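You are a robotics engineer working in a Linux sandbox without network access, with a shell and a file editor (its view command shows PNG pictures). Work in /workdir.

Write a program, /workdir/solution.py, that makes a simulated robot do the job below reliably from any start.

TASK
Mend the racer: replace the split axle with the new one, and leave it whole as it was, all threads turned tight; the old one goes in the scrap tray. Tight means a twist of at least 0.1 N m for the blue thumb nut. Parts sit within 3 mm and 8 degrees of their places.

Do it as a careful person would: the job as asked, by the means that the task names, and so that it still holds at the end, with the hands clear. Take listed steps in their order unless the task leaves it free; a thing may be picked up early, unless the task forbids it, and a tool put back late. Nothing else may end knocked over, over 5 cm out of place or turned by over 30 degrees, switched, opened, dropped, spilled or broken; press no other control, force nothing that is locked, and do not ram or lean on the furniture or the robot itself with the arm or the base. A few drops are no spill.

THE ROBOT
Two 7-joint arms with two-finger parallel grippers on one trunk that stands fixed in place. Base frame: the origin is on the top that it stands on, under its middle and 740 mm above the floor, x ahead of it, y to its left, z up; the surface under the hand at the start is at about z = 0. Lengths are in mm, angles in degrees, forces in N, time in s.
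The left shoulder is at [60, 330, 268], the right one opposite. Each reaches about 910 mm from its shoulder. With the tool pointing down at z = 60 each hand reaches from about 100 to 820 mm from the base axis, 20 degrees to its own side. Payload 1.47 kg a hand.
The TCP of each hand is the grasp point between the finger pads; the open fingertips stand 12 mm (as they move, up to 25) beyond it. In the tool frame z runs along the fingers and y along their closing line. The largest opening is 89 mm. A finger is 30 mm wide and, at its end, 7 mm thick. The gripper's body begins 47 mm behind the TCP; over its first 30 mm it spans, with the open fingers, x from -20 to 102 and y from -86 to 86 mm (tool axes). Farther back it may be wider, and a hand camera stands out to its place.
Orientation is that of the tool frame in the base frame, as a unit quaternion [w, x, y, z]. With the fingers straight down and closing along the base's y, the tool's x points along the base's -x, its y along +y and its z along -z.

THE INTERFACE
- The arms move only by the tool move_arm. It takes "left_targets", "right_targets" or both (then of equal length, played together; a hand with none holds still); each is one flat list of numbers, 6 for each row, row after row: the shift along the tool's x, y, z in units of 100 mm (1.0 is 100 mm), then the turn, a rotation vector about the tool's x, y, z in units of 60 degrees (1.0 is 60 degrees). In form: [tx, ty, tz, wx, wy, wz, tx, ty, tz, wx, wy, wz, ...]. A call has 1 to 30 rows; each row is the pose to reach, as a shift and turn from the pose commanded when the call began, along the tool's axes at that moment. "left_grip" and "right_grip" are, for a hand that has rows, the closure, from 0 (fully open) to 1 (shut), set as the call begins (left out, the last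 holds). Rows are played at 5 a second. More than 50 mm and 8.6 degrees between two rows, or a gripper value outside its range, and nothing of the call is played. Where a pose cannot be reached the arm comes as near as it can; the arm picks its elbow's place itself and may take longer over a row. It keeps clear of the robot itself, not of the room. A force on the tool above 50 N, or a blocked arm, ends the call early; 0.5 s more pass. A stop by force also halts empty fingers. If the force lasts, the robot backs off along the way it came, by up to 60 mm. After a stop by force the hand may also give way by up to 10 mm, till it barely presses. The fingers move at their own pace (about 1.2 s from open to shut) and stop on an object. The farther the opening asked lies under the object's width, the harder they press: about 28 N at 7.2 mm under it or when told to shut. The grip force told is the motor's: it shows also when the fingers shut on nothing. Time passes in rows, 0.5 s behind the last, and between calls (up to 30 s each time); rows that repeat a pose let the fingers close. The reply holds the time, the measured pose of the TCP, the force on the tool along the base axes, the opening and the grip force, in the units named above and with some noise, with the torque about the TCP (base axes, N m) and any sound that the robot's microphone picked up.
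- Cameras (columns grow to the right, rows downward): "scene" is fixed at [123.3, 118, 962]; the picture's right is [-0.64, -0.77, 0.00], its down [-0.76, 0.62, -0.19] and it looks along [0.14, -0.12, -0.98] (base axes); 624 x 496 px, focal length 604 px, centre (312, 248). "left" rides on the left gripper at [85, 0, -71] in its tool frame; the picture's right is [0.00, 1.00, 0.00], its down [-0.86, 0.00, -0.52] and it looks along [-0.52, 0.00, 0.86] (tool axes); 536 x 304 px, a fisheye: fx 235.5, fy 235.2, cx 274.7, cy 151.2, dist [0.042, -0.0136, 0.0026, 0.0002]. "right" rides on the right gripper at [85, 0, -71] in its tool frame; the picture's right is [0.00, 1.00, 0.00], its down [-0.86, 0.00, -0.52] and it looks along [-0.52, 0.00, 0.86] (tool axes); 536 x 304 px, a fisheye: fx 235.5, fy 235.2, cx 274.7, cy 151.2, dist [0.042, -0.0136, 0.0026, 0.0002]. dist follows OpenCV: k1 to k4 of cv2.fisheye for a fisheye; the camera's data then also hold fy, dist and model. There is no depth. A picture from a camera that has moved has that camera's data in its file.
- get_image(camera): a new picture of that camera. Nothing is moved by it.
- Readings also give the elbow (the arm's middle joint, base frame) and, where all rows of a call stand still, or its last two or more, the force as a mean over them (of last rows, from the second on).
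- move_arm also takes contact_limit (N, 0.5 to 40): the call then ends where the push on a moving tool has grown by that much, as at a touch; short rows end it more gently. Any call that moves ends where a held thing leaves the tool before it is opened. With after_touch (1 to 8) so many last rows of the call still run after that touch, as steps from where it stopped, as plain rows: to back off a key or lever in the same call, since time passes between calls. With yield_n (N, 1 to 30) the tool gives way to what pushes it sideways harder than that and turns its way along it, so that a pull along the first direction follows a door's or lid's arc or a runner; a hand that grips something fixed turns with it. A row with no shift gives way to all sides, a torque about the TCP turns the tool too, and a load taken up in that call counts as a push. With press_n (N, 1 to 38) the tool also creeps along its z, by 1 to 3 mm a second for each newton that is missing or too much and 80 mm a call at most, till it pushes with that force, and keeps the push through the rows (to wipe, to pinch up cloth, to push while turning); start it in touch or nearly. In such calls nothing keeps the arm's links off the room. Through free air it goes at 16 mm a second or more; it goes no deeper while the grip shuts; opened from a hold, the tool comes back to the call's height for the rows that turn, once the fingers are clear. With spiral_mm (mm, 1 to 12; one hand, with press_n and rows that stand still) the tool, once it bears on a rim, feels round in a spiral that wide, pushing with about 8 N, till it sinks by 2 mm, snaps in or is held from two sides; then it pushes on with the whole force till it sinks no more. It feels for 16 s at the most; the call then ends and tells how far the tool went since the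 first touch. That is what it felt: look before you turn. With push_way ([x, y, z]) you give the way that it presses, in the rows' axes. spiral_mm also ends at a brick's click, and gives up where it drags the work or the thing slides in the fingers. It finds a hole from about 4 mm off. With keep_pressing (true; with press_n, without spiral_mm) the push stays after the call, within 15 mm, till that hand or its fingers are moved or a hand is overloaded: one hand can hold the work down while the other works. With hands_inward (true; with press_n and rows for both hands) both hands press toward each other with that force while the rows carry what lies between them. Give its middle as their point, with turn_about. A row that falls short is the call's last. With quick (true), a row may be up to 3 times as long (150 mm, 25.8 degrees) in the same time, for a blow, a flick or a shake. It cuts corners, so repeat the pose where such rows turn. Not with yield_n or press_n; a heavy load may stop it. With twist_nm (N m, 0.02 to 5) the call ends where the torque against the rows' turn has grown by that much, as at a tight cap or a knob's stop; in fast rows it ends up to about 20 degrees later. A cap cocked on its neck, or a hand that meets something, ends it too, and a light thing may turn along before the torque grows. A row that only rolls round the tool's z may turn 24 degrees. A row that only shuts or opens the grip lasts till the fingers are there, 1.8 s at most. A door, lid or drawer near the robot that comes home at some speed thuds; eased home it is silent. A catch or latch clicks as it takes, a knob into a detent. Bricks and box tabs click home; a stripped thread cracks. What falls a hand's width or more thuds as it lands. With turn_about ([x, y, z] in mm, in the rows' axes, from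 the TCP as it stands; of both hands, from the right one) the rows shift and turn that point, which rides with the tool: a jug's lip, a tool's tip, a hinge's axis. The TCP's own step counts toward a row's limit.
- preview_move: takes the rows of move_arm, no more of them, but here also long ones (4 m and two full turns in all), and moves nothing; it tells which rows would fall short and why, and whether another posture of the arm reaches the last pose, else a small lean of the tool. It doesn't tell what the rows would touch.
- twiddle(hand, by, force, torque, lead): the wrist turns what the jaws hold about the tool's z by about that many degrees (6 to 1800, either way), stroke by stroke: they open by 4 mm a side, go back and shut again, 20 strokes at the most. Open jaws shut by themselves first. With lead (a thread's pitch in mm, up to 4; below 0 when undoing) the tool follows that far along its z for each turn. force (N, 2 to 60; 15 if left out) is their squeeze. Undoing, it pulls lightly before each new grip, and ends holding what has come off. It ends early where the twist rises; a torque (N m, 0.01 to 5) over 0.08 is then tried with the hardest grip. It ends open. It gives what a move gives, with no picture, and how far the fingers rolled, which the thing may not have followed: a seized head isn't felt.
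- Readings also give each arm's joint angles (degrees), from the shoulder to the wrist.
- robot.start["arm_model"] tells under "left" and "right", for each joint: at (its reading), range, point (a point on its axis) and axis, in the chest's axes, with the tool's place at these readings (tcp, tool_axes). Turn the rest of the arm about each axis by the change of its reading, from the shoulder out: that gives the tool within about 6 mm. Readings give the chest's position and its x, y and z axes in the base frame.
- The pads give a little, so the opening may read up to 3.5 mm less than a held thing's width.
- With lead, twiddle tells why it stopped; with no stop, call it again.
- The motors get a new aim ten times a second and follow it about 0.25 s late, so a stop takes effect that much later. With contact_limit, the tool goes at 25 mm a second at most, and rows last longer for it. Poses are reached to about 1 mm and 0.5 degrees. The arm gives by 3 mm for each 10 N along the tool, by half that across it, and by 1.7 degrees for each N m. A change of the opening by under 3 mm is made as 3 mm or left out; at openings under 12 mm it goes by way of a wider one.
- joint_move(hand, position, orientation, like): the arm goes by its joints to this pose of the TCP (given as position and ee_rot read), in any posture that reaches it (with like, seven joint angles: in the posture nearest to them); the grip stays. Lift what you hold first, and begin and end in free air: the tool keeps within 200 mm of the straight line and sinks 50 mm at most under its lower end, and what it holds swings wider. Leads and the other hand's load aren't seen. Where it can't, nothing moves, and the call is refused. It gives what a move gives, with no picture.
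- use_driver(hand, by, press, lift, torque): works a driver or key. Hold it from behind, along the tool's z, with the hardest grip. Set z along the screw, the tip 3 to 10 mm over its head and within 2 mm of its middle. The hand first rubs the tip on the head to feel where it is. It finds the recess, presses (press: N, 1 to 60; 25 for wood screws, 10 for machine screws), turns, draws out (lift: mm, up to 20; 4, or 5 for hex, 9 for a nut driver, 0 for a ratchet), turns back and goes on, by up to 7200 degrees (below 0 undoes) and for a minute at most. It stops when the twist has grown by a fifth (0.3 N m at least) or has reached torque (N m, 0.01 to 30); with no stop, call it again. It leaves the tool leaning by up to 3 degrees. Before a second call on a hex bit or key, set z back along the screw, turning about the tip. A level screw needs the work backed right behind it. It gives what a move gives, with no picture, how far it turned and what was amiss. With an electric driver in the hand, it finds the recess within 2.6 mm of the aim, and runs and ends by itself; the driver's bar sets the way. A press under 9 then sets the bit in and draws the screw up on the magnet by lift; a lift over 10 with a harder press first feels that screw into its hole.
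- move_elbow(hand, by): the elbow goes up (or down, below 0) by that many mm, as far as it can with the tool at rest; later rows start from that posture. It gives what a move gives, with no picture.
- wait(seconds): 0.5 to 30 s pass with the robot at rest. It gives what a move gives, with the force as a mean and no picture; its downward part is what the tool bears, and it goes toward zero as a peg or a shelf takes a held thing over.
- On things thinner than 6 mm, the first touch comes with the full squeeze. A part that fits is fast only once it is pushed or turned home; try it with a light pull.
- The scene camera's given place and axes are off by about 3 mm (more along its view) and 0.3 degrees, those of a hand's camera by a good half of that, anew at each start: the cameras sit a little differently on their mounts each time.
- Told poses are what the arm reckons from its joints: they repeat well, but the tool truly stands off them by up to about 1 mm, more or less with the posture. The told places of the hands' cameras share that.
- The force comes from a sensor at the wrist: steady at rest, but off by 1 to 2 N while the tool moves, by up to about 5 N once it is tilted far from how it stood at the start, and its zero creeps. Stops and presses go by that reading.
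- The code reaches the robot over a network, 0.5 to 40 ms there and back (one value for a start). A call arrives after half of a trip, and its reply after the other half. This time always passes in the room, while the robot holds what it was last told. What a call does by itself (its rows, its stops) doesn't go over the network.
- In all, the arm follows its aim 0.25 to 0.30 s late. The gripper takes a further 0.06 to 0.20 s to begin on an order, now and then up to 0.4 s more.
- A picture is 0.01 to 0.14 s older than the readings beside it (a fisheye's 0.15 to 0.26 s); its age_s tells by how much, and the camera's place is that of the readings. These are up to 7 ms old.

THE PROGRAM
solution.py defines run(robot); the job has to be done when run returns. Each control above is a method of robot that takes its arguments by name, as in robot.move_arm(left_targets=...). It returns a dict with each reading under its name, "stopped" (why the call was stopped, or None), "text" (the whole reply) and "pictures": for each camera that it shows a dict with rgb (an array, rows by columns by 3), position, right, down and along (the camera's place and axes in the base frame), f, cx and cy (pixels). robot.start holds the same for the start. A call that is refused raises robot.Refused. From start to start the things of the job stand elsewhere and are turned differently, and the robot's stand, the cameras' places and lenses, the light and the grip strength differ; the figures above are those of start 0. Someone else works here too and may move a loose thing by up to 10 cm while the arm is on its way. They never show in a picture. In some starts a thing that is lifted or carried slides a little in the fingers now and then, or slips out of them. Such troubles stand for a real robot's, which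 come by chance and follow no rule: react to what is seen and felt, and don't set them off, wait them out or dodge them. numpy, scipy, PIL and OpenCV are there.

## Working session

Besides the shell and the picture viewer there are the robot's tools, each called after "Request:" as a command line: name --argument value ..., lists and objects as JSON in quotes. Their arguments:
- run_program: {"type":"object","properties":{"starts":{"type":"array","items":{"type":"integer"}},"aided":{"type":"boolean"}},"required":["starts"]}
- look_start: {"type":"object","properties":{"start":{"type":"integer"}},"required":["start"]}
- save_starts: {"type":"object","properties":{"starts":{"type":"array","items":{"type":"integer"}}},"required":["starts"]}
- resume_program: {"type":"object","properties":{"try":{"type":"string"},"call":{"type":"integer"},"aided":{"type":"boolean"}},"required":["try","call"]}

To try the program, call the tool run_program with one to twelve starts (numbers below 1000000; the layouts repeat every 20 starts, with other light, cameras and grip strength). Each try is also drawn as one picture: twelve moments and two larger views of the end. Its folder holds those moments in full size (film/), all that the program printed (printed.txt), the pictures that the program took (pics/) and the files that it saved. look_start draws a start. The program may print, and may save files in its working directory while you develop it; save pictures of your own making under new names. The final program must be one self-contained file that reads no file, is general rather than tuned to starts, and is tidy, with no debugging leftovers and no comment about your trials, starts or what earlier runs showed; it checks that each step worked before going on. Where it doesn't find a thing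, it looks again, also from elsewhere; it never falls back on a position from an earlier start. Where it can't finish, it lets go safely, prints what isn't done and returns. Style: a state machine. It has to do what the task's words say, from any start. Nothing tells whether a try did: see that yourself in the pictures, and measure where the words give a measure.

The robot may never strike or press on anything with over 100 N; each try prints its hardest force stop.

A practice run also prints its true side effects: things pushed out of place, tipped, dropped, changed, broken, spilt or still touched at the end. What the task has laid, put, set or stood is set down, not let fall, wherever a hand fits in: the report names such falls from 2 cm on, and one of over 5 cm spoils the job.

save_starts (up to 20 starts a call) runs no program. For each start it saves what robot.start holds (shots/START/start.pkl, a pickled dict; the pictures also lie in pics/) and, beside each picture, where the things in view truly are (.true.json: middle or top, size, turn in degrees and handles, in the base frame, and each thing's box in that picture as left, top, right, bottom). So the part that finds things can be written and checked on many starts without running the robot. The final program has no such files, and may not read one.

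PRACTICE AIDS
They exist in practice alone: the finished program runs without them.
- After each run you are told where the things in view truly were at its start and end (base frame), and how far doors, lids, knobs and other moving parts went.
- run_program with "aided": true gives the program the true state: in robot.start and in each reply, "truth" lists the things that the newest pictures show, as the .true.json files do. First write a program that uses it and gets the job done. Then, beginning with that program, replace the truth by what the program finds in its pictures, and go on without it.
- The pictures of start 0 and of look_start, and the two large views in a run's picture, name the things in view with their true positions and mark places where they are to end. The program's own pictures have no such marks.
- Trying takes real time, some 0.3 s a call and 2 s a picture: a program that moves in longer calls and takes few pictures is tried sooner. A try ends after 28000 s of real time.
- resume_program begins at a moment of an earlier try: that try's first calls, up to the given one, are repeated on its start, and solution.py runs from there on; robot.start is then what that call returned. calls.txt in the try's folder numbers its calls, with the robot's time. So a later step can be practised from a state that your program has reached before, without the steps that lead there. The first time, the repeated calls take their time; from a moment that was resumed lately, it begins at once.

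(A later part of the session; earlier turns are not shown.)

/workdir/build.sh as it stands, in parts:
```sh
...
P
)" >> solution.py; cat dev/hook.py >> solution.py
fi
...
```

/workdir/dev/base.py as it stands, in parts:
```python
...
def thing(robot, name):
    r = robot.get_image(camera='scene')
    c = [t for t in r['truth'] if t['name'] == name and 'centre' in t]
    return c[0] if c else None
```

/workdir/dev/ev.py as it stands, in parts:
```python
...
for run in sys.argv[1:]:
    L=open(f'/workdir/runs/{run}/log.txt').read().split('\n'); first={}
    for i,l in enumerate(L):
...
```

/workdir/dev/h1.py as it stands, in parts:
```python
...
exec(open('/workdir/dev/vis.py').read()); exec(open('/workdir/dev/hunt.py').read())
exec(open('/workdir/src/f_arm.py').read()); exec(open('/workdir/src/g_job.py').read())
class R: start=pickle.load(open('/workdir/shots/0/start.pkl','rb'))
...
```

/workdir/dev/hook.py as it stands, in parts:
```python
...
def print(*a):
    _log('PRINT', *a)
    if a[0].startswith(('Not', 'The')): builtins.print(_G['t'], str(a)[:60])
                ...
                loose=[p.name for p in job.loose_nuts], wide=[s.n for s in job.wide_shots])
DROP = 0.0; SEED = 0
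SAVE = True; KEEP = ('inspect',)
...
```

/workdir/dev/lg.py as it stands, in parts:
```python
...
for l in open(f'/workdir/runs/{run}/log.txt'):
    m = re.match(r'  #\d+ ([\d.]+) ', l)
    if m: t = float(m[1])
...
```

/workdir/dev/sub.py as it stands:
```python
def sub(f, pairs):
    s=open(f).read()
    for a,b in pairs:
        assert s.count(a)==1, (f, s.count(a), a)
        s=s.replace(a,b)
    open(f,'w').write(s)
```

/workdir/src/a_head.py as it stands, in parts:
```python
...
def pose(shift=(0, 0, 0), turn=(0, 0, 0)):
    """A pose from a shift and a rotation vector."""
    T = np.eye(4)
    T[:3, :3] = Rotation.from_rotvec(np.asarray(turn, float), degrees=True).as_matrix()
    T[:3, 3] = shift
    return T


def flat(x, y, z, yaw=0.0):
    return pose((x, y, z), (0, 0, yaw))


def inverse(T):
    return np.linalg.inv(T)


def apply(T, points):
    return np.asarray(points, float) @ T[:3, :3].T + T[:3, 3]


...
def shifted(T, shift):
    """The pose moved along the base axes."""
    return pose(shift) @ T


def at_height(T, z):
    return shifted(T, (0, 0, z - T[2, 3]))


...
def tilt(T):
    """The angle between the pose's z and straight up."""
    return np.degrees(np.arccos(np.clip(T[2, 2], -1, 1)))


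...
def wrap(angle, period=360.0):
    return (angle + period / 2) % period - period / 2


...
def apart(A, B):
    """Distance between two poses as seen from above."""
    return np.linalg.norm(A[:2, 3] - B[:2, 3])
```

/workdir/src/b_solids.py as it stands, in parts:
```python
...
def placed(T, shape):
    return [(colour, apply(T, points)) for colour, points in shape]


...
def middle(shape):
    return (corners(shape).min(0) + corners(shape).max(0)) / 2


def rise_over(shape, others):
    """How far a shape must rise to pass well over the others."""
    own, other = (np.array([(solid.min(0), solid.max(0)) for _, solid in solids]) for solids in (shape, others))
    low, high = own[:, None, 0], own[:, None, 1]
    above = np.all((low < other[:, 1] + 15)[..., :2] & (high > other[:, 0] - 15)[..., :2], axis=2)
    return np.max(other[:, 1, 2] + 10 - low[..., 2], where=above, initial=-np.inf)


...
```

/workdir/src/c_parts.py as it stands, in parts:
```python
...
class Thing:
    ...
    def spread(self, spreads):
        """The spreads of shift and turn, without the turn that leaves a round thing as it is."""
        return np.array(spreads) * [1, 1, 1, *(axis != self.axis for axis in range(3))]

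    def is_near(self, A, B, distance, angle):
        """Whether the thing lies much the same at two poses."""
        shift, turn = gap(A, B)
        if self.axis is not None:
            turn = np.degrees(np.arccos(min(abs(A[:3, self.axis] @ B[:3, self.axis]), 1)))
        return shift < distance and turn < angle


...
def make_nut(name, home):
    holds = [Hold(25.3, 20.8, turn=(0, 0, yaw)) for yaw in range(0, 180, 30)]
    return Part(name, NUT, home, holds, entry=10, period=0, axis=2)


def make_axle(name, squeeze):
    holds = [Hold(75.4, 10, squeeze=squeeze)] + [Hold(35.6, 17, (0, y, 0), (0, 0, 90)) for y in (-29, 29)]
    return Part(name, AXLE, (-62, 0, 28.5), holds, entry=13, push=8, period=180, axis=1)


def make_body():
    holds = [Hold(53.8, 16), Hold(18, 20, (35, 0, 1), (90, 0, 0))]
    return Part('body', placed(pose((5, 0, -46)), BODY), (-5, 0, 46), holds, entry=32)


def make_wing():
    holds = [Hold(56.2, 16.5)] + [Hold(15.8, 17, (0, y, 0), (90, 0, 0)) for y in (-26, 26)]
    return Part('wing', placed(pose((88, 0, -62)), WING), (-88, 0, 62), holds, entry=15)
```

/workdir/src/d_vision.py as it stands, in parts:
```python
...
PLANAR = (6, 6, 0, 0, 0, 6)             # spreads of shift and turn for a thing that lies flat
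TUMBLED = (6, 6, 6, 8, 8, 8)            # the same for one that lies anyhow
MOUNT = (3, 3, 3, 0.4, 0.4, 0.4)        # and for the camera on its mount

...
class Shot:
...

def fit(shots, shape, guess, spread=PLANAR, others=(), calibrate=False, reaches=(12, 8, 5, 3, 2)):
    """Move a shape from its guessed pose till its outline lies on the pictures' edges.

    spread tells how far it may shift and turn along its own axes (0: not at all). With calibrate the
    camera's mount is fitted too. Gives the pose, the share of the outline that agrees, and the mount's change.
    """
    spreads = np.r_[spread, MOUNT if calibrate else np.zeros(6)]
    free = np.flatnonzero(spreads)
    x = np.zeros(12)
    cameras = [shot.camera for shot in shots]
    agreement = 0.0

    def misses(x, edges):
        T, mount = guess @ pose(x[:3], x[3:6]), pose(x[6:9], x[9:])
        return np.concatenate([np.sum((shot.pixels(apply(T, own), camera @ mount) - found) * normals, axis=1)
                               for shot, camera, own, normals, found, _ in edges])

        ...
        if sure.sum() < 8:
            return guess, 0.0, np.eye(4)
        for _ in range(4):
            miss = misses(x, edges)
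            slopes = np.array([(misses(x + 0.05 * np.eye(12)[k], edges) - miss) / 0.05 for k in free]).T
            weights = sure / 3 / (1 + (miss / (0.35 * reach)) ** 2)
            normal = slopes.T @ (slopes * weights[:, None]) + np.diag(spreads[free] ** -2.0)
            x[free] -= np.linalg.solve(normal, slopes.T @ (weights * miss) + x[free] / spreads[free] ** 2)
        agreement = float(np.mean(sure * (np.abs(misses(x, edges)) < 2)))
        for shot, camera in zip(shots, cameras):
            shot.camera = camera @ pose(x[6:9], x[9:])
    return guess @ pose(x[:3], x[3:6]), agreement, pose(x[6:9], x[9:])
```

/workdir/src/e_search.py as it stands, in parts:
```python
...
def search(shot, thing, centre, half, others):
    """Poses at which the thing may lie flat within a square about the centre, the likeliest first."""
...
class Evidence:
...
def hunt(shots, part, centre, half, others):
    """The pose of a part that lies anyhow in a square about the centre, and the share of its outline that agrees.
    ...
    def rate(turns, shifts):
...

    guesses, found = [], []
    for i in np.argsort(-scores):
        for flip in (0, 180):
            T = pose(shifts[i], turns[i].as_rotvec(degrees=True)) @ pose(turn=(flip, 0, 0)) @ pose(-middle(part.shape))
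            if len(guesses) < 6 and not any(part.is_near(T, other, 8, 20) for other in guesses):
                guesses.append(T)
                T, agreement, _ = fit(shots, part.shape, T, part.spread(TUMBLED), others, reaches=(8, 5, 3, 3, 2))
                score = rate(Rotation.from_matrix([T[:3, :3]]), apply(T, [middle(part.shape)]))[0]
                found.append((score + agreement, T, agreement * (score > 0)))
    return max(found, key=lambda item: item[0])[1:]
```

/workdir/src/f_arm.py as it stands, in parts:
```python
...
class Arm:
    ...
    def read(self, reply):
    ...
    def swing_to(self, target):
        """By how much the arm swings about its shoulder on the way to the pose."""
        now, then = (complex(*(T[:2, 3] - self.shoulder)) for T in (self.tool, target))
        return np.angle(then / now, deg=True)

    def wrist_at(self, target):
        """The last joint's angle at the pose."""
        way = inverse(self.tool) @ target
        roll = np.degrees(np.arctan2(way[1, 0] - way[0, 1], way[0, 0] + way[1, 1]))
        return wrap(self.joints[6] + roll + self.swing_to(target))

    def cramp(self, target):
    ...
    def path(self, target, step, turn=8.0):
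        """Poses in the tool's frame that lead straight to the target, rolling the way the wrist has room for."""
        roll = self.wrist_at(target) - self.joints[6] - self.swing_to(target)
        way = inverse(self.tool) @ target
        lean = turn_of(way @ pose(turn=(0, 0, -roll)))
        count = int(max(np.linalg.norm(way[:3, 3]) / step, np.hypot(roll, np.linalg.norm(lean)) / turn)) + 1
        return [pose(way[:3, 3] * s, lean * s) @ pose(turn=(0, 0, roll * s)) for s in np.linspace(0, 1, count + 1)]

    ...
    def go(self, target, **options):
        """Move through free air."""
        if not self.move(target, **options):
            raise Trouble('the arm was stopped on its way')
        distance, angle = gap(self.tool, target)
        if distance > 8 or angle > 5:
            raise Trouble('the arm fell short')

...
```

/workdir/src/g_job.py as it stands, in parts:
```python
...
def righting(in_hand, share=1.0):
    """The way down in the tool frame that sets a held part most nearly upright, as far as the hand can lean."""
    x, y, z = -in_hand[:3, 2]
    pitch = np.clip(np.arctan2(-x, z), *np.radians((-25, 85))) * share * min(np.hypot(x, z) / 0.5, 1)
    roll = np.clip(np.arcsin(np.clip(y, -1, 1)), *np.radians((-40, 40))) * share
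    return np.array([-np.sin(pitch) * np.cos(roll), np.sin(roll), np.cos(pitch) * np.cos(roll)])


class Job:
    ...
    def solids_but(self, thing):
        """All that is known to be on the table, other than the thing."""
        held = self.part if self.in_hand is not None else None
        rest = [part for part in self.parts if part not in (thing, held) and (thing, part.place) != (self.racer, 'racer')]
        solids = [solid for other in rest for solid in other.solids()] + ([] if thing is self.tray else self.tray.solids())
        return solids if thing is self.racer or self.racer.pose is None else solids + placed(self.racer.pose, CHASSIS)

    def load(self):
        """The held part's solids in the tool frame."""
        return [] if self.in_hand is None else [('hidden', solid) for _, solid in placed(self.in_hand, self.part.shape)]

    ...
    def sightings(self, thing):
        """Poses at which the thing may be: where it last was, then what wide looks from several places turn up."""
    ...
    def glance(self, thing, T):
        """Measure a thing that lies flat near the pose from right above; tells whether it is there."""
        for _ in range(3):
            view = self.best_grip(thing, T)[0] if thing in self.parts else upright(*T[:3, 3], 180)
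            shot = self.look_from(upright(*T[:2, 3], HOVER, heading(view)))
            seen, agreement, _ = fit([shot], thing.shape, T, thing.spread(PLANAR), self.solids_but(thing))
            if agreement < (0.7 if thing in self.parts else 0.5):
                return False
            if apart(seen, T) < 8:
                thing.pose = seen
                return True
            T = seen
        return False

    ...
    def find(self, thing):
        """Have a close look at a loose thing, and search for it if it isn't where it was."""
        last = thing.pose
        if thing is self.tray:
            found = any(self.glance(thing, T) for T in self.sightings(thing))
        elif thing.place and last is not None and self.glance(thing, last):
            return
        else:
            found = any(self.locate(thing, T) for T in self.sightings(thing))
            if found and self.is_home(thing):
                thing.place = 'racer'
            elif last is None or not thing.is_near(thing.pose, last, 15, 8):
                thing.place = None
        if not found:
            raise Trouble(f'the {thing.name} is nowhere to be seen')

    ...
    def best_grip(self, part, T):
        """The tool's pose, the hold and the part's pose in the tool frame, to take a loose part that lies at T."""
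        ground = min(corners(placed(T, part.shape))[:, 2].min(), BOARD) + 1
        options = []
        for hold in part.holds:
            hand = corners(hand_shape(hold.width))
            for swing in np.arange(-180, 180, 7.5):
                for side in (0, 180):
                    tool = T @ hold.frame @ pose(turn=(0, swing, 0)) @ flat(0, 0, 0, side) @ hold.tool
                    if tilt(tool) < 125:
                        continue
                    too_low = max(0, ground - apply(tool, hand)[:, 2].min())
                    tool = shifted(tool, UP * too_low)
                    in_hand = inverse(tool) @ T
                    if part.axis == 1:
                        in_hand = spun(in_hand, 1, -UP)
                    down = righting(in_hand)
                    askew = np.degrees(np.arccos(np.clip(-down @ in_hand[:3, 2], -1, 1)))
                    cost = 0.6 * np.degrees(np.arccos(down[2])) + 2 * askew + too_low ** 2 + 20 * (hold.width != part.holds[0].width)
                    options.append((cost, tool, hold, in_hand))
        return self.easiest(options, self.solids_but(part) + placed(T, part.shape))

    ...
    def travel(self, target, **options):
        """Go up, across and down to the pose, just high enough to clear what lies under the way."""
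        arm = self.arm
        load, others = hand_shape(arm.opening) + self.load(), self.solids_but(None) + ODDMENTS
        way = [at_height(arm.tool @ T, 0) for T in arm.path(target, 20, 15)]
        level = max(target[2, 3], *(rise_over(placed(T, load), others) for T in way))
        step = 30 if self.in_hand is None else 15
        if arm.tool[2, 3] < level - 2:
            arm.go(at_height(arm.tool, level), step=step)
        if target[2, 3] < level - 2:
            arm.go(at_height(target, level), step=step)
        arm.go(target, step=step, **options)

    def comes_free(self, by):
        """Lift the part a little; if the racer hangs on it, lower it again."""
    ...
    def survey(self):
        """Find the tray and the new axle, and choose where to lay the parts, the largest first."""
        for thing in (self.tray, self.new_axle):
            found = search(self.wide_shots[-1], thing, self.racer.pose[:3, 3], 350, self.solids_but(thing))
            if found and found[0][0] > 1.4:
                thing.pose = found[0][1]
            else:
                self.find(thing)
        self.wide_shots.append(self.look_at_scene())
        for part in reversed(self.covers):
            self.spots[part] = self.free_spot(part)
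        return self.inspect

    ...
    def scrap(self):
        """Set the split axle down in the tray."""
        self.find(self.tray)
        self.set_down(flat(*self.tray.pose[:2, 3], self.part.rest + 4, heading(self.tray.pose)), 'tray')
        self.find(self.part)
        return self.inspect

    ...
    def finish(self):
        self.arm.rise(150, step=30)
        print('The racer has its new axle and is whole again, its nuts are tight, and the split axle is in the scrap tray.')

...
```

```bash
cd /workdir && cat > dev/e1.py <<'E'
exec(open('dev/sub.py').read())
sub('src/d_vision.py', [("reaches=(12, 8, 5, 3, 2)):", "reaches=(12, 8, 5, 3, 2), within=2.0):"),
 ("""    camera's mount is fitted too. Gives the pose, the share of the outline that agrees, and the mount's change.
""", """    camera's mount is fitted too. Gives the pose, the share of the outline that agrees to within so many
    pixels, and the mount's change.
"""), ("np.abs(misses(x, edges)) < 2)", "np.abs(misses(x, edges)) < within)")])
sub('src/e_search.py', [("""                score = rate(Rotation.from_matrix([T[:3, :3]]), apply(T, [middle(part.shape)]))[0]
                found.append((score + agreement, T, agreement * (score > 0)))""",
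"""                closeness = fit(shots, part.shape, T, part.spread(TUMBLED), others, reaches=(2,), within=0.5)[1]
                score = rate(Rotation.from_matrix([T[:3, :3]]), apply(T, [middle(part.shape)]))[0]
                found.append((score + agreement + 2 * closeness, T, agreement * (score > 0)))""")])
sub('src/f_arm.py', [('''        """The last joint's angle at the pose."""
        way = inverse(self.tool) @ target
        roll = np.degrees(np.arctan2(way[1, 0] - way[0, 1], way[0, 0] + way[1, 1]))
        return wrap(self.joints[6] + roll + self.swing_to(target))
''', '''        """About the last joint's angle at the pose; for a small change it never goes the long way round."""
        way = inverse(self.tool) @ target
        change = np.degrees(np.arctan2(way[1, 0] - way[0, 1], way[0, 0] + way[1, 1])) + self.swing_to(target)
        return self.joints[6] + change if abs(change) < 25 else wrap(self.joints[6] + change)
''')])
sub('src/g_job.py', [("np.radians((-25, 85))", "np.radians((-25, 75))"),
("""            seen, agreement, _ = fit([shot], thing.shape, T, thing.spread(PLANAR), self.solids_but(thing))
""", """            fits = [fit([shot], thing.shape, T @ flat(0, 0, 0, yaw), thing.spread(PLANAR), self.solids_but(thing))
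                    for yaw in (0, 90)]
            seen, agreement, _ = max(fits, key=lambda item: item[1])
"""),
("""        if thing is self.tray:
            found = any(self.glance(thing, T) for T in self.sightings(thing))
        elif thing.place and last is not None and self.glance(thing, last):
""", """        if thing is self.tray or last is None:
            found = any(self.glance(thing, T) for T in self.sightings(thing))
        elif thing.place and self.glance(thing, last):
"""),
("elif last is None or not thing.is_near(thing.pose, last, 15, 8):", "elif not thing.is_near(thing.pose, last, 15, 8):"),
("""        for thing in (self.tray, self.new_axle):
            found = search(self.wide_shots[-1], thing, self.racer.pose[:3, 3], 350, self.solids_but(thing))
            if found and found[0][0] > 1.4:
                thing.pose = found[0][1]
            else:
                self.find(thing)
""", """        self.find(self.tray)
        self.find(self.new_axle)
"""),
("""        way = [at_height(arm.tool @ T, 0) for T in arm.path(target, 20, 15)]
        level = max(target[2, 3], *(rise_over(placed(T, load), others) for T in way))
        step = 30 if self.in_hand is None else 15
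        if arm.tool[2, 3] < level - 2:
            arm.go(at_height(arm.tool, level), step=step)
""", """        step = 30 if self.in_hand is None else 15
        for _ in range(3):
            way = [at_height(arm.tool @ T, 0) for T in arm.path(target, 20, 15)]
            level = max(target[2, 3], *(rise_over(placed(T, load), others) for T in way))
            if arm.tool[2, 3] > level - 3:
                break
            arm.go(at_height(arm.tool, level), step=step)
"""),
("+ 2 * askew + too_low ** 2", "+ 3 * askew + too_low ** 2"),
])
E
python dev/e1.py; cat > dev/w4.py <<'E'
exec(open('/workdir/dev/vis.py').read())
w = make_wing()
for n0 in [26,34,68,76,104,126,140,148,154,162,168,54,62,82,98,40,48]:
    S = [load(f'runs/016_start4/s{n:03d}.pkl') for n in range(n0, n0 + 3)]
    t = [x for x in S[0].truth if 'wing' in x['name']][0]; c = np.array(t['centre'])
    T, ag = hunt(S, w, c + 3, 55, [])
    print(n0, t['tilt'], round(tilt(T)), (apply(T, middle(w.shape)) - c).round(1), round(ag, 2))
E
time python dev/w4.py
```

```text
26 0 0 [-0.6  0.2 -0.3] 0.97
34 0 1 [-0.3  0.5 -0.1] 0.97
68 0 0 [-0.1 -0.4 -0.2] 0.96
76 0 0 [ 0.1 -0.3 -0. ] 0.97
104 0 0 [-0.1  0.1  0.3] 0.97
126 0 0 [-0.3 -0.3 -0.2] 0.97
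140 168 169 [ 0.2 -0.4  0.5] 0.98
148 168 169 [ 0.4 -0.4  0.4] 0.97
154 180 179 [-0.2 -0.3  0.1] 0.96
162 180 179 [-0.2 -0.6 -0.2] 0.97
168 180 179 [ 0.  -0.4  0.4] 0.97
54 90 90 [-0.3 -0.3 -0.7] 0.93
62 90 90 [-0.2 -0.6 -0.5] 0.93
82 90 90 [ 0.6 -0.3  0.4] 0.81
98 90 90 [ 0.5 -0.3  0.4] 0.77
40 12 12 [ 0.4 -0.  -0.2] 0.98
48 12 12 [ 0.4 -0.1  0.1] 0.97
real	0m35.507s
user	0m55.463s
sys	0m2.241s
```

```bash
cd /workdir && cat > dev/g1.py <<'E'
exec(open('/workdir/dev/vis.py').read())
import glob
P = {'wing': make_wing(), 'body': make_body(), 'front nut': make_nut('n', (0,0,0)), 'rear nut': make_nut('n', (0,0,0)), 'new axle': make_axle('a', 5)}
R = {}
for run in sorted(glob.glob('runs/016_start[23]*')):
    for f in sorted(glob.glob(run + '/s*.pkl')):
        d = pickle.load(open(f, 'rb'))
        if d['state'] != 'grasp' or d['part'] not in P or d['things'][d['part']][1] != 'board' or abs(d['tool'][2, 3] - 115) > 5: continue
        p = P[d['part']]; T = d['things'][d['part']][0]; s = load(f)
        if apart(T, d['tool']) > 10: continue
        row = []
        for dz in (0, 8):
            s.camera = shifted(d['camera'], (0, 0, -dz))
            U, ag, _ = fit([s], p.shape, T, p.spread(PLANAR))
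            V, ag2, _ = fit([s], p.shape, U, p.spread((6, 6, 6, 0, 0, 6)), reaches=(5, 3, 2))
            row += [ag, V[2, 3] - U[2, 3]]
        R.setdefault(d['part'].split()[-1], []).append(row)
for k, v in R.items(): v = np.array(v); print(k, len(v), v.min(0).round(2), v.max(0).round(2))
E
python dev/g1.py
```

```text
axle 3 [ 0.92 -0.06  0.58 -7.88] [ 0.99  0.59  0.72 -7.25]
body 10 [ 0.9  -1.73  0.63 -9.6 ] [ 0.92 -0.91  0.75 -8.69]
wing 10 [ 0.98  0.28  0.81 -7.49] [ 1.    1.59  0.88 -6.08]
nut 20 [ 0.94 -1.24  0.91 -6.66] [ 1.    1.38  1.   -4.44]
```

```bash
cd /workdir && cat > dev/e1.py <<'E'
exec(open('dev/sub.py').read())
sub('src/g_job.py', [
("""            if agreement < (0.7 if thing in self.parts else 0.5):
                return False
""", """            afloat = fit([shot], thing.shape, seen, thing.spread(AFLOAT), self.solids_but(thing), reaches=(5, 3, 2))[0]
            if agreement < (0.7 if thing in self.parts else 0.5) or thing in self.parts and abs(afloat[2, 3] - seen[2, 3]) > 3.5:
                return False
""")])
sub('src/d_vision.py', [("""TUMBLED = (6, 6, 6, 8, 8, 8)            # the same for one that lies anyhow
""", """AFLOAT = (6, 6, 6, 0, 0, 6)             # the same with its height in doubt
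TUMBLED = (6, 6, 6, 8, 8, 8)            # for one that lies anyhow
""")])
sub('dev/hook.py', [("DROP = 0.0;", "DROP = 0.3;")])
E
python dev/e1.py; ./build.sh dev; cat > dev/sm.sh <<'E'
#!/bin/bash
# sm.sh RUN-prefix : summary of drops, troubles, and first close hunt after each
for d in /workdir/runs/$1*; do echo "== $(basename $d)"; python - $d <<'P'
import sys, re
t = 0; last = ''
for l in open(sys.argv[1] + '/log.txt'):
    m = re.match(r'  #\d+ ([\d.]+) ', l)
    if m: t = float(m[1])
    if l.startswith('DROP'): print(f' {t:.0f}', l.strip().replace('.0', ''))
    if l.startswith('PRINT') and 'The racer has' not in l and not ('stopped on its way' in l and last == 'D'): print(f' {t:.0f}', l.strip()[6:100])
    if l.startswith(('DROP', 'PRINT')): last = l[0]
    if 'passed its limit' in l: print(f' {t:.0f} FORCE')
    if 'Traceback' in l: print(' TRACEBACK')
    m = re.match(r"\s+HUNT (.*?) \[\d.*?\] (\[.*?\]) h(\S+) t(\S+) agree (\S+) true (.*)", l)
    if m:
        import numpy as np
        c = np.array(eval(m[2])); tr = eval(m[6])
        if not tr: print(f' {t:.0f}   hunt {m[1]} a{m[5]} no truth'); continue
        e = np.linalg.norm(c - tr[0][0]); key = (m[1], tuple(np.round(np.array(tr[0][0]) / 4)))
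        bad = e > 4 or (abs(int(m[4]) - tr[0][2]) > 10 and 'axle' not in m[1] and 'nut' not in m[1])
        if bad or key != globals().get('prev'): print(f' {t:.0f}   hunt {m[1]} true {[int(v) for v in tr[0][0]]} t{tr[0][2]} a{m[5]}', f'BAD err {e:.0f} t{m[4]}' if bad else '')
        prev = key
P
done
E
chmod +x dev/sm.sh
```

```text
1422 solution.py
```

Request:
run_program --starts '[4,40,42,43,45,46,48,49]' --aided true

```text
start 4: the program ran to its end; ended at 1214 s after 659 calls; force stops 0; side effects: none; picture: runs/017_start4/film.png
truly, at the start (base frame, mm): narrow axle middle [230.0, -22.0, 29.0], turned -90.0 degrees; new axle middle [267.0, -354.0, 26.0], turned 171.0 degrees; green racer body middle [230.0, -66.0, 54.0], turned -90.0 degrees; white racer wing middle [230.0, -146.0, 62.0], turned -90.0 degrees; blue thumb nut middle [230.0, -46.0, 63.0], turned -90.0 degrees; blue thumb nut middle [230.0, -124.0, 68.0], turned -90.0 degrees; split axle middle [230.0, -142.0, 29.0], turned -90.0 degrees; scrap tray top [295.0, 155.0, 12.0], turned -90.0 degrees; scrap tray middle [295.0, 155.0, 23.0], turned -90.0 degrees; racer leaflet middle [540.0, -62.0, 133.0], turned -84.0 degrees; racer chassis middle [230.0, -80.0, 44.0], turned -90.0 degrees; racer repair kit board middle [275.0, -80.0, 14.0], turned -90.0 degrees; red t-shirt middle [383.0, 401.0, 32.0], its own corners (two of the hem, then the upper outer ends) [[304.0, 397.0, 1.0], [376.0, 406.0, 1.0], [432.0, 303.0, 1.0], [328.0, 478.0, 1.0]], the middle of its top edge [466.0, 380.0, 5.0], 20% lying open
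truly, at the end (base frame, mm): narrow axle middle [230.0, -21.0, 29.0], turned -90.0 degrees; new axle middle [231.0, -142.0, 29.0], turned -90.0 degrees; green racer body middle [289.0, -66.0, 24.0], turned -92.0 degrees; white racer wing middle [335.0, -234.0, 16.0], turned -90.0 degrees; blue thumb nut middle [197.0, 73.0, 15.0], turned 4.0 degrees; blue thumb nut middle [336.0, -316.0, 15.0], turned -130.0 degrees; split axle middle [296.0, 154.0, 30.0], turned -90.0 degrees; scrap tray top [295.0, 155.0, 12.0], turned -90.0 degrees; racer chassis middle [230.0, -79.0, 44.0], turned -90.0 degrees; racer repair kit board middle [275.0, -80.0, 14.0], turned -90.0 degrees; red t-shirt middle [383.0, 401.0, 32.0], its own corners (two of the hem, then the upper outer ends) [[304.0, 397.0, 1.0], [376.0, 406.0, 1.0], [432.0, 303.0, 1.0], [328.0, 478.0, 1.0]], the middle of its top edge [466.0, 380.0, 5.0], 20% lying open; racer leaflet middle [540.0, -62.0, 133.0], turned -84.0 degrees; scrap tray middle [295.0, 155.0, 23.0], turned -90.0 degrees; blue plug middle [137.0, 612.0, 6.0], turned -90.0 degrees
1210.7 ('Not done:', 'the front nut is not on the racer; the rear n

start 40: the program ran to its end; ended at 106 s after 60 calls; force stops 5, the hardest at 84 N; side effects: none; picture: runs/017_start40/film.png
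truly, at the start (base frame, mm): narrow axle middle [280.0, 28.0, 29.0], turned -90.0 degrees; new axle middle [324.0, -290.0, 26.0], turned -57.0 degrees; green racer body middle [280.0, -16.0, 54.0], turned -90.0 degrees; white racer wing middle [280.0, -96.0, 62.0], turned -90.0 degrees; blue thumb nut middle [280.0, 4.0, 63.0], turned -90.0 degrees; blue thumb nut middle [280.0, -74.0, 68.0], turned -90.0 degrees; split axle middle [280.0, -92.0, 29.0], turned -90.0 degrees; scrap tray top [345.0, 205.0, 12.0], turned -90.0 degrees; racer leaflet middle [601.0, -99.0, 133.0], turned -95.0 degrees; racer chassis middle [280.0, -30.0, 44.0], turned -90.0 degrees; scrap tray middle [345.0, 205.0, 23.0], turned -90.0 degrees; racer repair kit board middle [325.0, -30.0, 14.0], turned -90.0 degrees
truly, at the end (base frame, mm): narrow axle middle [280.0, 28.0, 29.0], turned -90.0 degrees; new axle middle [324.0, -290.0, 26.0], turned -57.0 degrees; green racer body middle [280.0, -16.0, 54.0], turned -90.0 degrees; white racer wing middle [280.0, -96.0, 62.0], turned -90.0 degrees; blue thumb nut middle [280.0, 4.0, 63.0], turned -90.0 degrees; blue thumb nut middle [280.0, -74.0, 68.0], turned -90.0 degrees; split axle middle [280.0, -92.0, 29.0], turned -90.0 degrees; scrap tray top [345.0, 205.0, 12.0], turned -90.0 degrees; racer leaflet middle [654.0, -418.0, 133.0], turned -90.0 degrees; red t-shirt middle [433.0, 451.0, 32.0], its own corners (two of the hem, then the upper outer ends) [[354.0, 447.0, 1.0], [426.0, 456.0, 1.0], [482.0, 353.0, 1.0], [378.0, 528.0, 1.0]], the middle of its top edge [516.0, 430.0, 5.0], 20% lying open; blue plug middle [187.0, 662.0, 6.0], turned -90.0 degrees; blue plug middle [187.0, 708.0, 6.0], turned -90.0 degrees; racer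 repair kit board middle [325.0, -30.0, 14.0], turned -90.0 degrees; scrap tray middle [345.0, 205.0, 23.0], turned -90.0 degrees
102.5 ('Not done:', 'the new axle is not on the racer; the split a

start 42: the program ran to its end; ended at 568 s after 378 calls; force stops 0; side effects: none; picture: runs/017_start42/film.png
truly, at the start (base frame, mm): narrow axle middle [230.0, -122.0, 29.0], turned -90.0 degrees; new axle middle [299.0, -420.0, 26.0], turned 49.0 degrees; green racer body middle [230.0, -166.0, 54.0], turned -90.0 degrees; white racer wing middle [230.0, -246.0, 62.0], turned -90.0 degrees; blue thumb nut middle [230.0, -146.0, 63.0], turned -90.0 degrees; blue thumb nut middle [230.0, -224.0, 68.0], turned -90.0 degrees; split axle middle [230.0, -242.0, 29.0], turned -90.0 degrees; scrap tray top [295.0, 55.0, 12.0], turned -90.0 degrees; racer leaflet middle [555.0, -197.0, 133.0], turned -87.0 degrees; scrap tray middle [295.0, 55.0, 23.0], turned -90.0 degrees; racer repair kit board middle [275.0, -180.0, 14.0], turned -90.0 degrees; racer chassis middle [230.0, -180.0, 44.0], turned -90.0 degrees
truly, at the end (base frame, mm): narrow axle middle [230.0, -122.0, 29.0], turned -90.0 degrees; new axle middle [231.0, -295.0, 26.0], turned -90.0 degrees; green racer body middle [330.0, -164.0, 24.0], turned -90.0 degrees; white racer wing middle [347.0, -334.0, 16.0], turned -89.0 degrees; blue thumb nut middle [191.0, -27.0, 15.0], turned 156.0 degrees; blue thumb nut middle [293.0, -308.0, 15.0], turned 46.0 degrees; split axle middle [296.0, 55.0, 30.0], turned -90.0 degrees; scrap tray top [295.0, 55.0, 12.0], turned -90.0 degrees; racer chassis middle [230.0, -180.0, 44.0], turned -90.0 degrees; racer repair kit board middle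 [275.0, -180.0, 14.0], turned -90.0 degrees; racer leaflet middle [555.0, -197.0, 133.0], turned -87.0 degrees; red t-shirt middle [383.0, 301.0, 32.0], its own corners (two of the hem, then the upper outer ends) [[304.0, 297.0, 1.0], [376.0, 306.0, 1.0], [432.0, 203.0, 1.0], [328.0, 378.0, 1.0]], the middle of its top edge [466.0, 280.0, 5.0], 20% lying open; scrap tray middle [295.0, 55.0, 23.0], turned -90.0 degrees
563.0 ('Not done:', 'the new axle is not on the racer; the front n

start 43: the program ran to its end; ended at 1551 s after 895 calls; force stops 0; side effects: none; picture: runs/017_start43/film.png
truly, at the start (base frame, mm): narrow axle middle [280.0, -72.0, 29.0], turned -90.0 degrees; new axle middle [362.0, -384.0, 26.0], turned 142.0 degrees; green racer body middle [280.0, -116.0, 54.0], turned -90.0 degrees; white racer wing middle [280.0, -196.0, 62.0], turned -90.0 degrees; blue thumb nut middle [280.0, -96.0, 63.0], turned -90.0 degrees; blue thumb nut middle [280.0, -174.0, 68.0], turned -90.0 degrees; split axle middle [280.0, -192.0, 29.0], turned -90.0 degrees; scrap tray top [345.0, 105.0, 12.0], turned -90.0 degrees; scrap tray middle [345.0, 105.0, 23.0], turned -90.0 degrees; racer chassis middle [280.0, -130.0, 44.0], turned -90.0 degrees; racer repair kit board middle [325.0, -130.0, 14.0], turned -90.0 degrees; racer leaflet middle [584.0, -75.0, 133.0], turned -89.0 degrees
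truly, at the end (base frame, mm): narrow axle middle [281.0, -73.0, 29.0], turned -90.0 degrees; new axle middle [279.0, -193.0, 29.0], turned 89.0 degrees; green racer body middle [280.0, -116.0, 54.0], turned -91.0 degrees; white racer wing middle [279.0, -197.0, 62.0], turned -91.0 degrees; blue thumb nut middle [280.0, -96.0, 63.0], turned 22.0 degrees; blue thumb nut middle [280.0, -174.0, 68.0], turned 111.0 degrees; split axle middle [346.0, 105.0, 30.0], turned -90.0 degrees; scrap tray top [345.0, 105.0, 12.0], turned -90.0 degrees; racer chassis middle [280.0, -130.0, 44.0], turned -91.0 degrees; racer repair kit board middle [325.0, -130.0, 14.0], turned -90.0 degrees; racer leaflet middle [584.0, -75.0, 133.0], turned -89.0 degrees; red t-shirt middle [433.0, 351.0, 32.0], its own corners (two of the hem, then the upper outer ends) [[354.0, 347.0, 1.0], [426.0, 356.0, 1.0], [482.0, 253.0, 1.0], [378.0, 428.0, 1.0]], the middle of its top edge [516.0, 330.0, 5.0], 20% lying open; scrap tray middle [345.0, 105.0, 23.0], turned -90.0 degrees; blue plug middle [187.0, 562.0, 6.0], turned -90.0 degrees; blue plug middle [187.0, 608.0, 6.0], turned -90.0 degrees; green plug middle [190.0, 672.0, 6.0], turned -90.0 degrees
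1551.5 ('The racer has its new axle and is whole again, its nuts ar

start 45: the program ran to its end; ended at 906 s after 536 calls; force stops 0; side effects: none; picture: runs/017_start45/film.png
truly, at the start (base frame, mm): narrow axle middle [280.0, -72.0, 29.0], turned -90.0 degrees; new axle middle [311.0, -392.0, 26.0], turned -135.0 degrees; green racer body middle [280.0, -116.0, 54.0], turned -90.0 degrees; white racer wing middle [280.0, -196.0, 62.0], turned -90.0 degrees; blue thumb nut middle [280.0, -96.0, 63.0], turned -90.0 degrees; blue thumb nut middle [280.0, -174.0, 68.0], turned -90.0 degrees; split axle middle [280.0, -192.0, 29.0], turned -90.0 degrees; scrap tray top [345.0, 105.0, 12.0], turned -90.0 degrees; scrap tray middle [345.0, 105.0, 23.0], turned -90.0 degrees; racer chassis middle [280.0, -130.0, 44.0], turned -90.0 degrees; racer leaflet middle [603.0, -182.0, 133.0], turned -90.0 degrees; racer repair kit board middle [325.0, -130.0, 14.0], turned -90.0 degrees
truly, at the end (base frame, mm): narrow axle middle [280.0, -72.0, 29.0], turned -90.0 degrees; new axle middle [281.0, -192.0, 29.0], turned -89.0 degrees; green racer body middle [280.0, -117.0, 54.0], turned -91.0 degrees; white racer wing middle [280.0, -197.0, 62.0], turned -91.0 degrees; blue thumb nut middle [280.0, -96.0, 63.0], turned -6.0 degrees; blue thumb nut middle [280.0, -174.0, 68.0], turned -43.0 degrees; split axle middle [347.0, 106.0, 30.0], turned -89.0 degrees; scrap tray top [345.0, 105.0, 12.0], turned -90.0 degrees; racer chassis middle [280.0, -130.0, 44.0], turned -91.0 degrees; racer repair kit board middle [325.0, -130.0, 14.0], turned -90.0 degrees; racer leaflet middle [603.0, -182.0, 133.0], turned -90.0 degrees; red t-shirt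 middle [433.0, 351.0, 32.0], its own corners (two of the hem, then the upper outer ends) [[354.0, 347.0, 1.0], [426.0, 356.0, 1.0], [482.0, 253.0, 1.0], [378.0, 428.0, 1.0]], the middle of its top edge [516.0, 330.0, 5.0], 20% lying open; scrap tray middle [345.0, 105.0, 23.0], turned -90.0 degrees; blue plug middle [187.0, 562.0, 6.0], turned -90.0 degrees; blue plug middle [187.0, 608.0, 6.0], turned -90.0 degrees; green plug middle [190.0, 672.0, 6.0], turned -90.0 degrees
906.4 ('The racer has its new axle and is whole again, its nuts ar

start 46: the program ran to its end; ended at 1223 s after 716 calls; force stops 0; side effects: none; picture: runs/017_start46/film.png
truly, at the start (base frame, mm): narrow axle middle [230.0, -22.0, 29.0], turned -90.0 degrees; new axle middle [315.0, -322.0, 26.0], turned 86.0 degrees; green racer body middle [230.0, -67.0, 54.0], turned -90.0 degrees; white racer wing middle [230.0, -147.0, 62.0], turned -90.0 degrees; blue thumb nut middle [230.0, -46.0, 63.0], turned -90.0 degrees; blue thumb nut middle [230.0, -124.0, 68.0], turned -90.0 degrees; split axle middle [230.0, -142.0, 29.0], turned -90.0 degrees; scrap tray top [295.0, 155.0, 12.0], turned -90.0 degrees; scrap tray middle [295.0, 155.0, 23.0], turned -90.0 degrees; racer leaflet middle [552.0, -20.0, 133.0], turned -87.0 degrees; racer chassis middle [230.0, -80.0, 44.0], turned -90.0 degrees; racer repair kit board middle [275.0, -80.0, 14.0], turned -90.0 degrees; red t-shirt middle [383.0, 401.0, 32.0], its own corners (two of the hem, then the upper outer ends) [[304.0, 396.0, 1.0], [376.0, 406.0, 1.0], [432.0, 303.0, 1.0], [328.0, 478.0, 1.0]], the middle of its top edge [466.0, 379.0, 5.0], 20% lying open
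truly, at the end (base frame, mm): narrow axle middle [231.0, -21.0, 29.0], turned -91.0 degrees; new axle middle [230.0, -141.0, 29.0], turned 89.0 degrees; green racer body middle [231.0, -65.0, 54.0], turned -91.0 degrees; white racer wing middle [230.0, -145.0, 62.0], turned -91.0 degrees; blue thumb nut middle [231.0, -45.0, 63.0], turned 107.0 degrees; blue thumb nut middle [230.0, -123.0, 68.0], turned 72.0 degrees; split axle middle [296.0, 155.0, 30.0], turned -90.0 degrees; scrap tray top [295.0, 155.0, 12.0], turned -90.0 degrees; racer chassis middle [230.0, -79.0, 44.0], turned -91.0 degrees; racer repair kit board middle [275.0, -80.0, 14.0], turned -90.0 degrees; red t-shirt middle [383.0, 401.0, 32.0], its own corners (two of the hem, then the upper outer ends) [[304.0, 396.0, 1.0], [376.0, 406.0, 1.0], [432.0, 303.0, 1.0], [328.0, 478.0, 1.0]], the middle of its top edge [466.0, 379.0, 5.0], 20% lying open; racer leaflet middle [552.0, -20.0, 133.0], turned -87.0 degrees; scrap tray middle [295.0, 155.0, 23.0], turned -90.0 degrees; blue plug middle [137.0, 612.0, 6.0], turned -90.0 degrees; blue plug middle [137.0, 658.0, 6.0], turned -90.0 degrees
1223.1 ('The racer has its new axle and is whole again, its nuts ar

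start 48: the program ran to its end; ended at 872 s after 506 calls; force stops 0; side effects: none; picture: runs/017_start48/film.png
truly, at the start (base frame, mm): narrow axle middle [280.0, 28.0, 29.0], turned -90.0 degrees; new axle middle [290.0, -215.0, 26.0], turned -90.0 degrees; green racer body middle [280.0, -16.0, 54.0], turned -90.0 degrees; white racer wing middle [280.0, -96.0, 62.0], turned -90.0 degrees; blue thumb nut middle [280.0, 4.0, 63.0], turned -90.0 degrees; blue thumb nut middle [280.0, -74.0, 68.0], turned -90.0 degrees; split axle middle [280.0, -92.0, 29.0], turned -90.0 degrees; scrap tray top [345.0, 205.0, 12.0], turned -90.0 degrees; racer chassis middle [280.0, -30.0, 44.0], turned -90.0 degrees; scrap tray middle [345.0, 205.0, 23.0], turned -90.0 degrees; racer leaflet middle [583.0, -6.0, 133.0], turned -88.0 degrees; racer repair kit board middle [325.0, -30.0, 14.0], turned -90.0 degrees; red t-shirt middle [433.0, 451.0, 32.0], its own corners (two of the hem, then the upper outer ends) [[354.0, 447.0, 1.0], [426.0, 456.0, 1.0], [482.0, 353.0, 1.0], [378.0, 528.0, 1.0]], the middle of its top edge [516.0, 430.0, 5.0], 20% lying open
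truly, at the end (base frame, mm): narrow axle middle [281.0, 28.0, 29.0], turned -91.0 degrees; new axle middle [280.0, -92.0, 29.0], turned -90.0 degrees; green racer body middle [280.0, -17.0, 54.0], turned -90.0 degrees; white racer wing middle [280.0, -97.0, 62.0], turned -89.0 degrees; blue thumb nut middle [280.0, 4.0, 63.0], turned 163.0 degrees; blue thumb nut middle [280.0, -74.0, 68.0], turned 86.0 degrees; split axle middle [347.0, 206.0, 30.0], turned -90.0 degrees; scrap tray top [345.0, 205.0, 12.0], turned -90.0 degrees; racer chassis middle [280.0, -30.0, 44.0], turned -91.0 degrees; racer repair kit board middle [325.0, -30.0, 14.0], turned -90.0 degrees; racer leaflet middle [583.0, -6.0, 133.0], turned -88.0 degrees; red t-shirt middle [433.0, 451.0, 32.0], its own corners (two of the hem, then the upper outer ends) [[354.0, 447.0, 1.0], [426.0, 456.0, 1.0], [482.0, 353.0, 1.0], [378.0, 528.0, 1.0]], the middle of its top edge [516.0, 430.0, 5.0], 20% lying open; scrap tray middle [345.0, 205.0, 23.0], turned -90.0 degrees; blue plug middle [187.0, 662.0, 6.0], turned -90.0 degrees; blue plug middle [187.0, 708.0, 6.0], turned -90.0 degrees
871.8 ('The racer has its new axle and is whole again, its nuts ar

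start 49: the program ran to its end; ended at 579 s after 332 calls; force stops 0; side effects: none; picture: runs/017_start49/film.png
truly, at the start (base frame, mm): narrow axle middle [280.0, -72.0, 29.0], turned -90.0 degrees; new axle middle [275.0, -413.0, 26.0], turned 126.0 degrees; green racer body middle [280.0, -116.0, 54.0], turned -90.0 degrees; white racer wing middle [280.0, -196.0, 62.0], turned -90.0 degrees; blue thumb nut middle [280.0, -96.0, 63.0], turned -90.0 degrees; blue thumb nut middle [280.0, -174.0, 68.0], turned -90.0 degrees; split axle middle [280.0, -192.0, 29.0], turned -90.0 degrees; scrap tray top [345.0, 105.0, 12.0], turned -90.0 degrees; racer leaflet middle [600.0, -137.0, 133.0], turned -95.0 degrees; scrap tray middle [345.0, 105.0, 23.0], turned -90.0 degrees; racer repair kit board middle [325.0, -130.0, 14.0], turned -90.0 degrees; racer chassis middle [280.0, -130.0, 44.0], turned -90.0 degrees; red t-shirt middle [433.0, 351.0, 32.0], its own corners (two of the hem, then the upper outer ends) [[354.0, 347.0, 1.0], [426.0, 356.0, 1.0], [482.0, 253.0, 1.0], [378.0, 428.0, 1.0]], the middle of its top edge [516.0, 330.0, 5.0], 20% lying open
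truly, at the end (base frame, mm): narrow axle middle [281.0, -72.0, 31.0], turned -89.0 degrees; new axle middle [275.0, -413.0, 26.0], turned 126.0 degrees; green racer body middle [305.0, -119.0, 62.0], turned -91.0 degrees; white racer wing middle [385.0, -284.0, 16.0], turned -90.0 degrees; blue thumb nut middle [247.0, 23.0, 15.0], turned -6.0 degrees; blue thumb nut middle [355.0, -367.0, 15.0], turned -109.0 degrees; split axle middle [281.0, -193.0, 31.0], turned -90.0 degrees; scrap tray top [345.0, 105.0, 12.0], turned -90.0 degrees; racer chassis middle [280.0, -130.0, 44.0], turned -90.0 degrees; racer repair kit board middle [325.0, -130.0, 14.0], turned -90.0 degrees; scrap tray middle [345.0, 105.0, 23.0], turned -90.0 degrees; racer leaflet middle [600.0, -137.0, 133.0], turned -95.0 degrees; red t-shirt middle [433.0, 351.0, 32.0], its own corners (two of the hem, then the upper outer ends) [[354.0, 347.0, 1.0], [426.0, 356.0, 1.0], [482.0, 253.0, 1.0], [378.0, 428.0, 1.0]], the middle of its top edge [516.0, 330.0, 5.0], 20% lying open; blue plug middle [187.0, 562.0, 6.0], turned -90.0 degrees; blue plug middle [187.0, 608.0, 6.0], turned -90.0 degrees; green plug middle [190.0, 672.0, 6.0], turned -90.0 degrees
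577.6 ('Not done:', 'the new axle is not on the racer; the front n
```

```bash
cd /workdir; dev/sm.sh 017; grep -E "fit|STATE" runs/017_start40/log.txt | head -22 | cut -c1-130
```

```text
== 017_start4
 428 DROP body racer [99, -2, 106]
 447   hunt body true [332, -64, 24] t0 a0.93 
 519 seat: the arm was stopped on its way
 534   hunt body true [289, -66, 24] t0 a0.92 
 598 grasp: the fingers met something on their way to the body
 682 grasp: the fingers met something on their way to the body
 761 grasp: the fingers met something on their way to the body
 840 grasp: the fingers met something on their way to the body
 924 grasp: the fingers met something on their way to the body
 1009 grasp: the fingers met something on their way to the body
 1088 grasp: the fingers met something on their way to the body
 1169 grasp: the fingers met something on their way to the body
 1211 Not done: the front nut is not on the racer; the rear nut is not on the racer; the wing is not
== 017_start40
 40 FORCE
 40 survey: the arm was stopped on its way
 56 FORCE
 56 survey: the arm was stopped on its way
 71 FORCE
 71 survey: the arm was stopped on its way
 87 FORCE
 87 survey: the arm was stopped on its way
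 102 FORCE
 102 survey: the arm was stopped on its way
 102 Not done: the new axle is not on the racer; the split axle is not in the scrap tray
== 017_start42
 147 DROP front nut board [-39, 153, 106]
 166   hunt front nut true [190, -28, 15] t0 a0.92 
 431 DROP split axle tray [10, -20, 115]
 449   hunt split axle true [248, -187, 41] t28 a0.90 
 552 seat: the arm fell short
 556 lay_aside: the arm fell short
 558 lay_aside: the arm fell short
 561 lay_aside: the arm fell short
 563 lay_aside: the arm fell short
 563 Not done: the new axle is not on the racer; the front nut is not on the racer; the rear nut is
== 017_start43
 260 DROP rear nut board [1, -145, 109]
 276   hunt rear nut true [282, -283, 18] t15 a1.00 
 368 DROP wing board [-0, -88, 103]
 385   hunt wing true [285, -276, 15] t175 a0.91 BAD err 2 t4
 418   hunt wing true [285, -276, 15] t175 a0.85 BAD err 3 t3
 437 grasp: the fingers met something on their way to the wing
 451   hunt wing true [237, -271, 16] t180 a0.93 BAD err 3 t9
 484   hunt wing true [237, -271, 16] t180 a0.90 BAD err 4 t8
 536   hunt wing true [387, -213, 16] t180 a0.92 BAD err 4 t8
 619   hunt wing true [386, -210, 14] t168 a0.87 
 702   hunt wing true [385, -212, 16] t180 a0.95 
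 735   hunt wing true [385, -212, 16] t180 a0.95 BAD err 3 t8
 784   hunt wing true [386, -338, 34] t148 a0.98 
 874   hunt wing true [385, -278, 16] t0 a0.94 
 1099 DROP body racer [85, 3, 106]
 1115   hunt body true [363, -108, 24] t0 a0.94 
== 017_start45
 139 DROP front nut board [-0, 34, 106]
 155   hunt front nut true [157, 88, 7] t0 a1.00 
 465 DROP new axle racer [12, -133, 109]
 482   hunt new axle true [290, -260, 26] t0 a0.97 
== 017_start46
 276 DROP wing board [90, -160, 104]
 293   hunt wing true [323, -220, 16] t0 a0.90 
 416 DROP split axle tray [0, -62, 116]
 434   hunt split axle true [234, -134, 45] t14 a0.86 
 532 DROP new axle racer [79, -229, 109]
 549   hunt new axle true [308, -306, 26] t0 a0.97 
 654 DROP body racer [99, -2, 65]
 671   hunt body true [330, -64, 24] t0 a0.91 
 811 grasp: the fingers met something on their way to the rear nut
 828   hunt rear nut true [352, -186, 15] t0 a0.97 
 897 DROP rear nut racer [123, -106, 75]
== 017_start48
 448 DROP body racer [0, -5, 103]
 466   hunt body true [281, -16, 54] t0 a0.93 
 506 DROP wing racer [110, -178, 78]
 524   hunt wing true [384, -181, 16] t0 a0.97 
== 017_start49
 314 DROP body board [0, -5, 105]
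 331   hunt body true [314, -119, 61] t90 a0.88 
 395 grasp: the fingers met something on their way to the body
 410   hunt body true [305, -119, 62] t65 a0.90 
 448   hunt split axle true [281, -193, 31] t9 a0.00 
 507 inspect: the split axle is nowhere to be seen
 522   hunt body true [305, -119, 62] t65 a0.90 
 538   hunt body true [305, -119, 62] t65 a0.32 BAD err 3 t92
 567 recover: the arm fell short
 573 recover: the arm fell short
 578 recover: the arm fell short
 578 Not done: the new axle is not on the racer; the front nut is not on the racer; the rear nut is
STATE make_room None None 0 # 0
STATE find_racer None None 6.4 # 4
    fit racer [0] at [283.9, -41.0, 0.0, 0.0, 0.0, 90.4] moved [3.0, -1.9, 0.0, 0.0, 0.0, 0.4] agree 0.82 
    fit racer [1] at [280.3, -29.0, 0.0, 0.0, 0.0, 90.1] moved [12.0, 3.6, 0.0, 0.0, 0.0, -0.3] agree 0.90 
    fit racer [2, 3, 4, 5, 1] at [279.9, -30.6, 0.0, 0.0, 0.0, 90.0] moved [-1.6, 0.3, 0.0, 0.0, 0.0, -0.1] agree 0.91 [-1.5, 0.2,
STATE survey None None 23.4 # 15
    fit scrap tray [6] at [346.7, 198.4, 0.0, 0.0, 0.0, 91.2] moved [3.5, 3.3, 0.0, 0.0, 0.0, 1.2] agree 0.83 
    fit scrap tray [6] at [433.9, 438.9, 0.0, 0.0, 0.0, 54.6] moved [-11.9, -2.6, 0.0, 0.0, 0.0, 9.6] agree 0.34 
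    fit scrap tray [6] at [498.8, 377.8, 0.0, 0.0, 0.0, 133.3] moved [-4.4, -8.6, 0.0, 0.0, 0.0, 5.8] agree 0.29 
    fit scrap tray [7] at [345.5, 204.3, 0.0, 0.0, 0.0, 89.8] moved [5.9, 1.1, 0.0, 0.0, 0.0, -1.5] agree 0.92 
    fit scrap tray [7] at [340.8, 199.6, 0.0, 0.0, 0.0, 179.6] moved [5.8, -1.3, 0.0, 0.0, 0.0, -1.7] agree 0.47 
    fit scrap tray [7] at [345.4, 204.4, -1.1, 0.0, 0.0, 89.8] moved [0.1, 0.0, -1.1, 0.0, 0.0, -0.0] agree 0.97 
    fit axle [8] at [452.3, -4.7, 25.8, 0.0, 0.0, 21.3] moved [-2.1, -4.3, 0.0, 0.0, 0.0, -1.2] agree 0.61 
    fit axle [8] at [693.3, -445.8, 25.8, 0.0, 0.0, 24.8] moved [0.7, 2.1, 0.0, 0.0, 0.0, -5.2] agree 0.85 
    fit axle [8] at [447.3, -122.5, 25.8, 0.0, 0.0, 18.9] moved [-2.6, -1.0, 0.0, 0.0, 0.0, -3.6] agree 0.63 
    fit axle [8] at [682.6, -422.7, 25.8, 0.0, 0.0, 24.8] moved [0.1, -13.2, 0.0, 0.0, 0.0, 2.3] agree 0.78 
STATE recover None None 40.1 # 22
STATE survey None None 45.4 # 26
    fit scrap tray [9] at [345.8, 203.9, 0.0, 0.0, 0.0, 89.8] moved [-0.4, -0.3, 0.0, 0.0, 0.0, 0.0] agree 0.89 
    fit scrap tray [9] at [341.7, 208.7, 0.0, -0.0, -0.0, -179.7] moved [3.8, -4.4, 0.0, 0.0, 0.0, 0.5] agree 0.48 
    fit scrap tray [9] at [345.8, 203.9, -0.8, 0.0, 0.0, 89.8] moved [0.1, -0.0, -0.8, 0.0, 0.0, -0.0] agree 0.96 
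    fit axle [10] at [448.8, 1.9, 25.8, 0.0, 0.0, 22.3] moved [-2.3, -4.1, 0.0, 0.0, 0.0, -0.2] agree 0.60 
```

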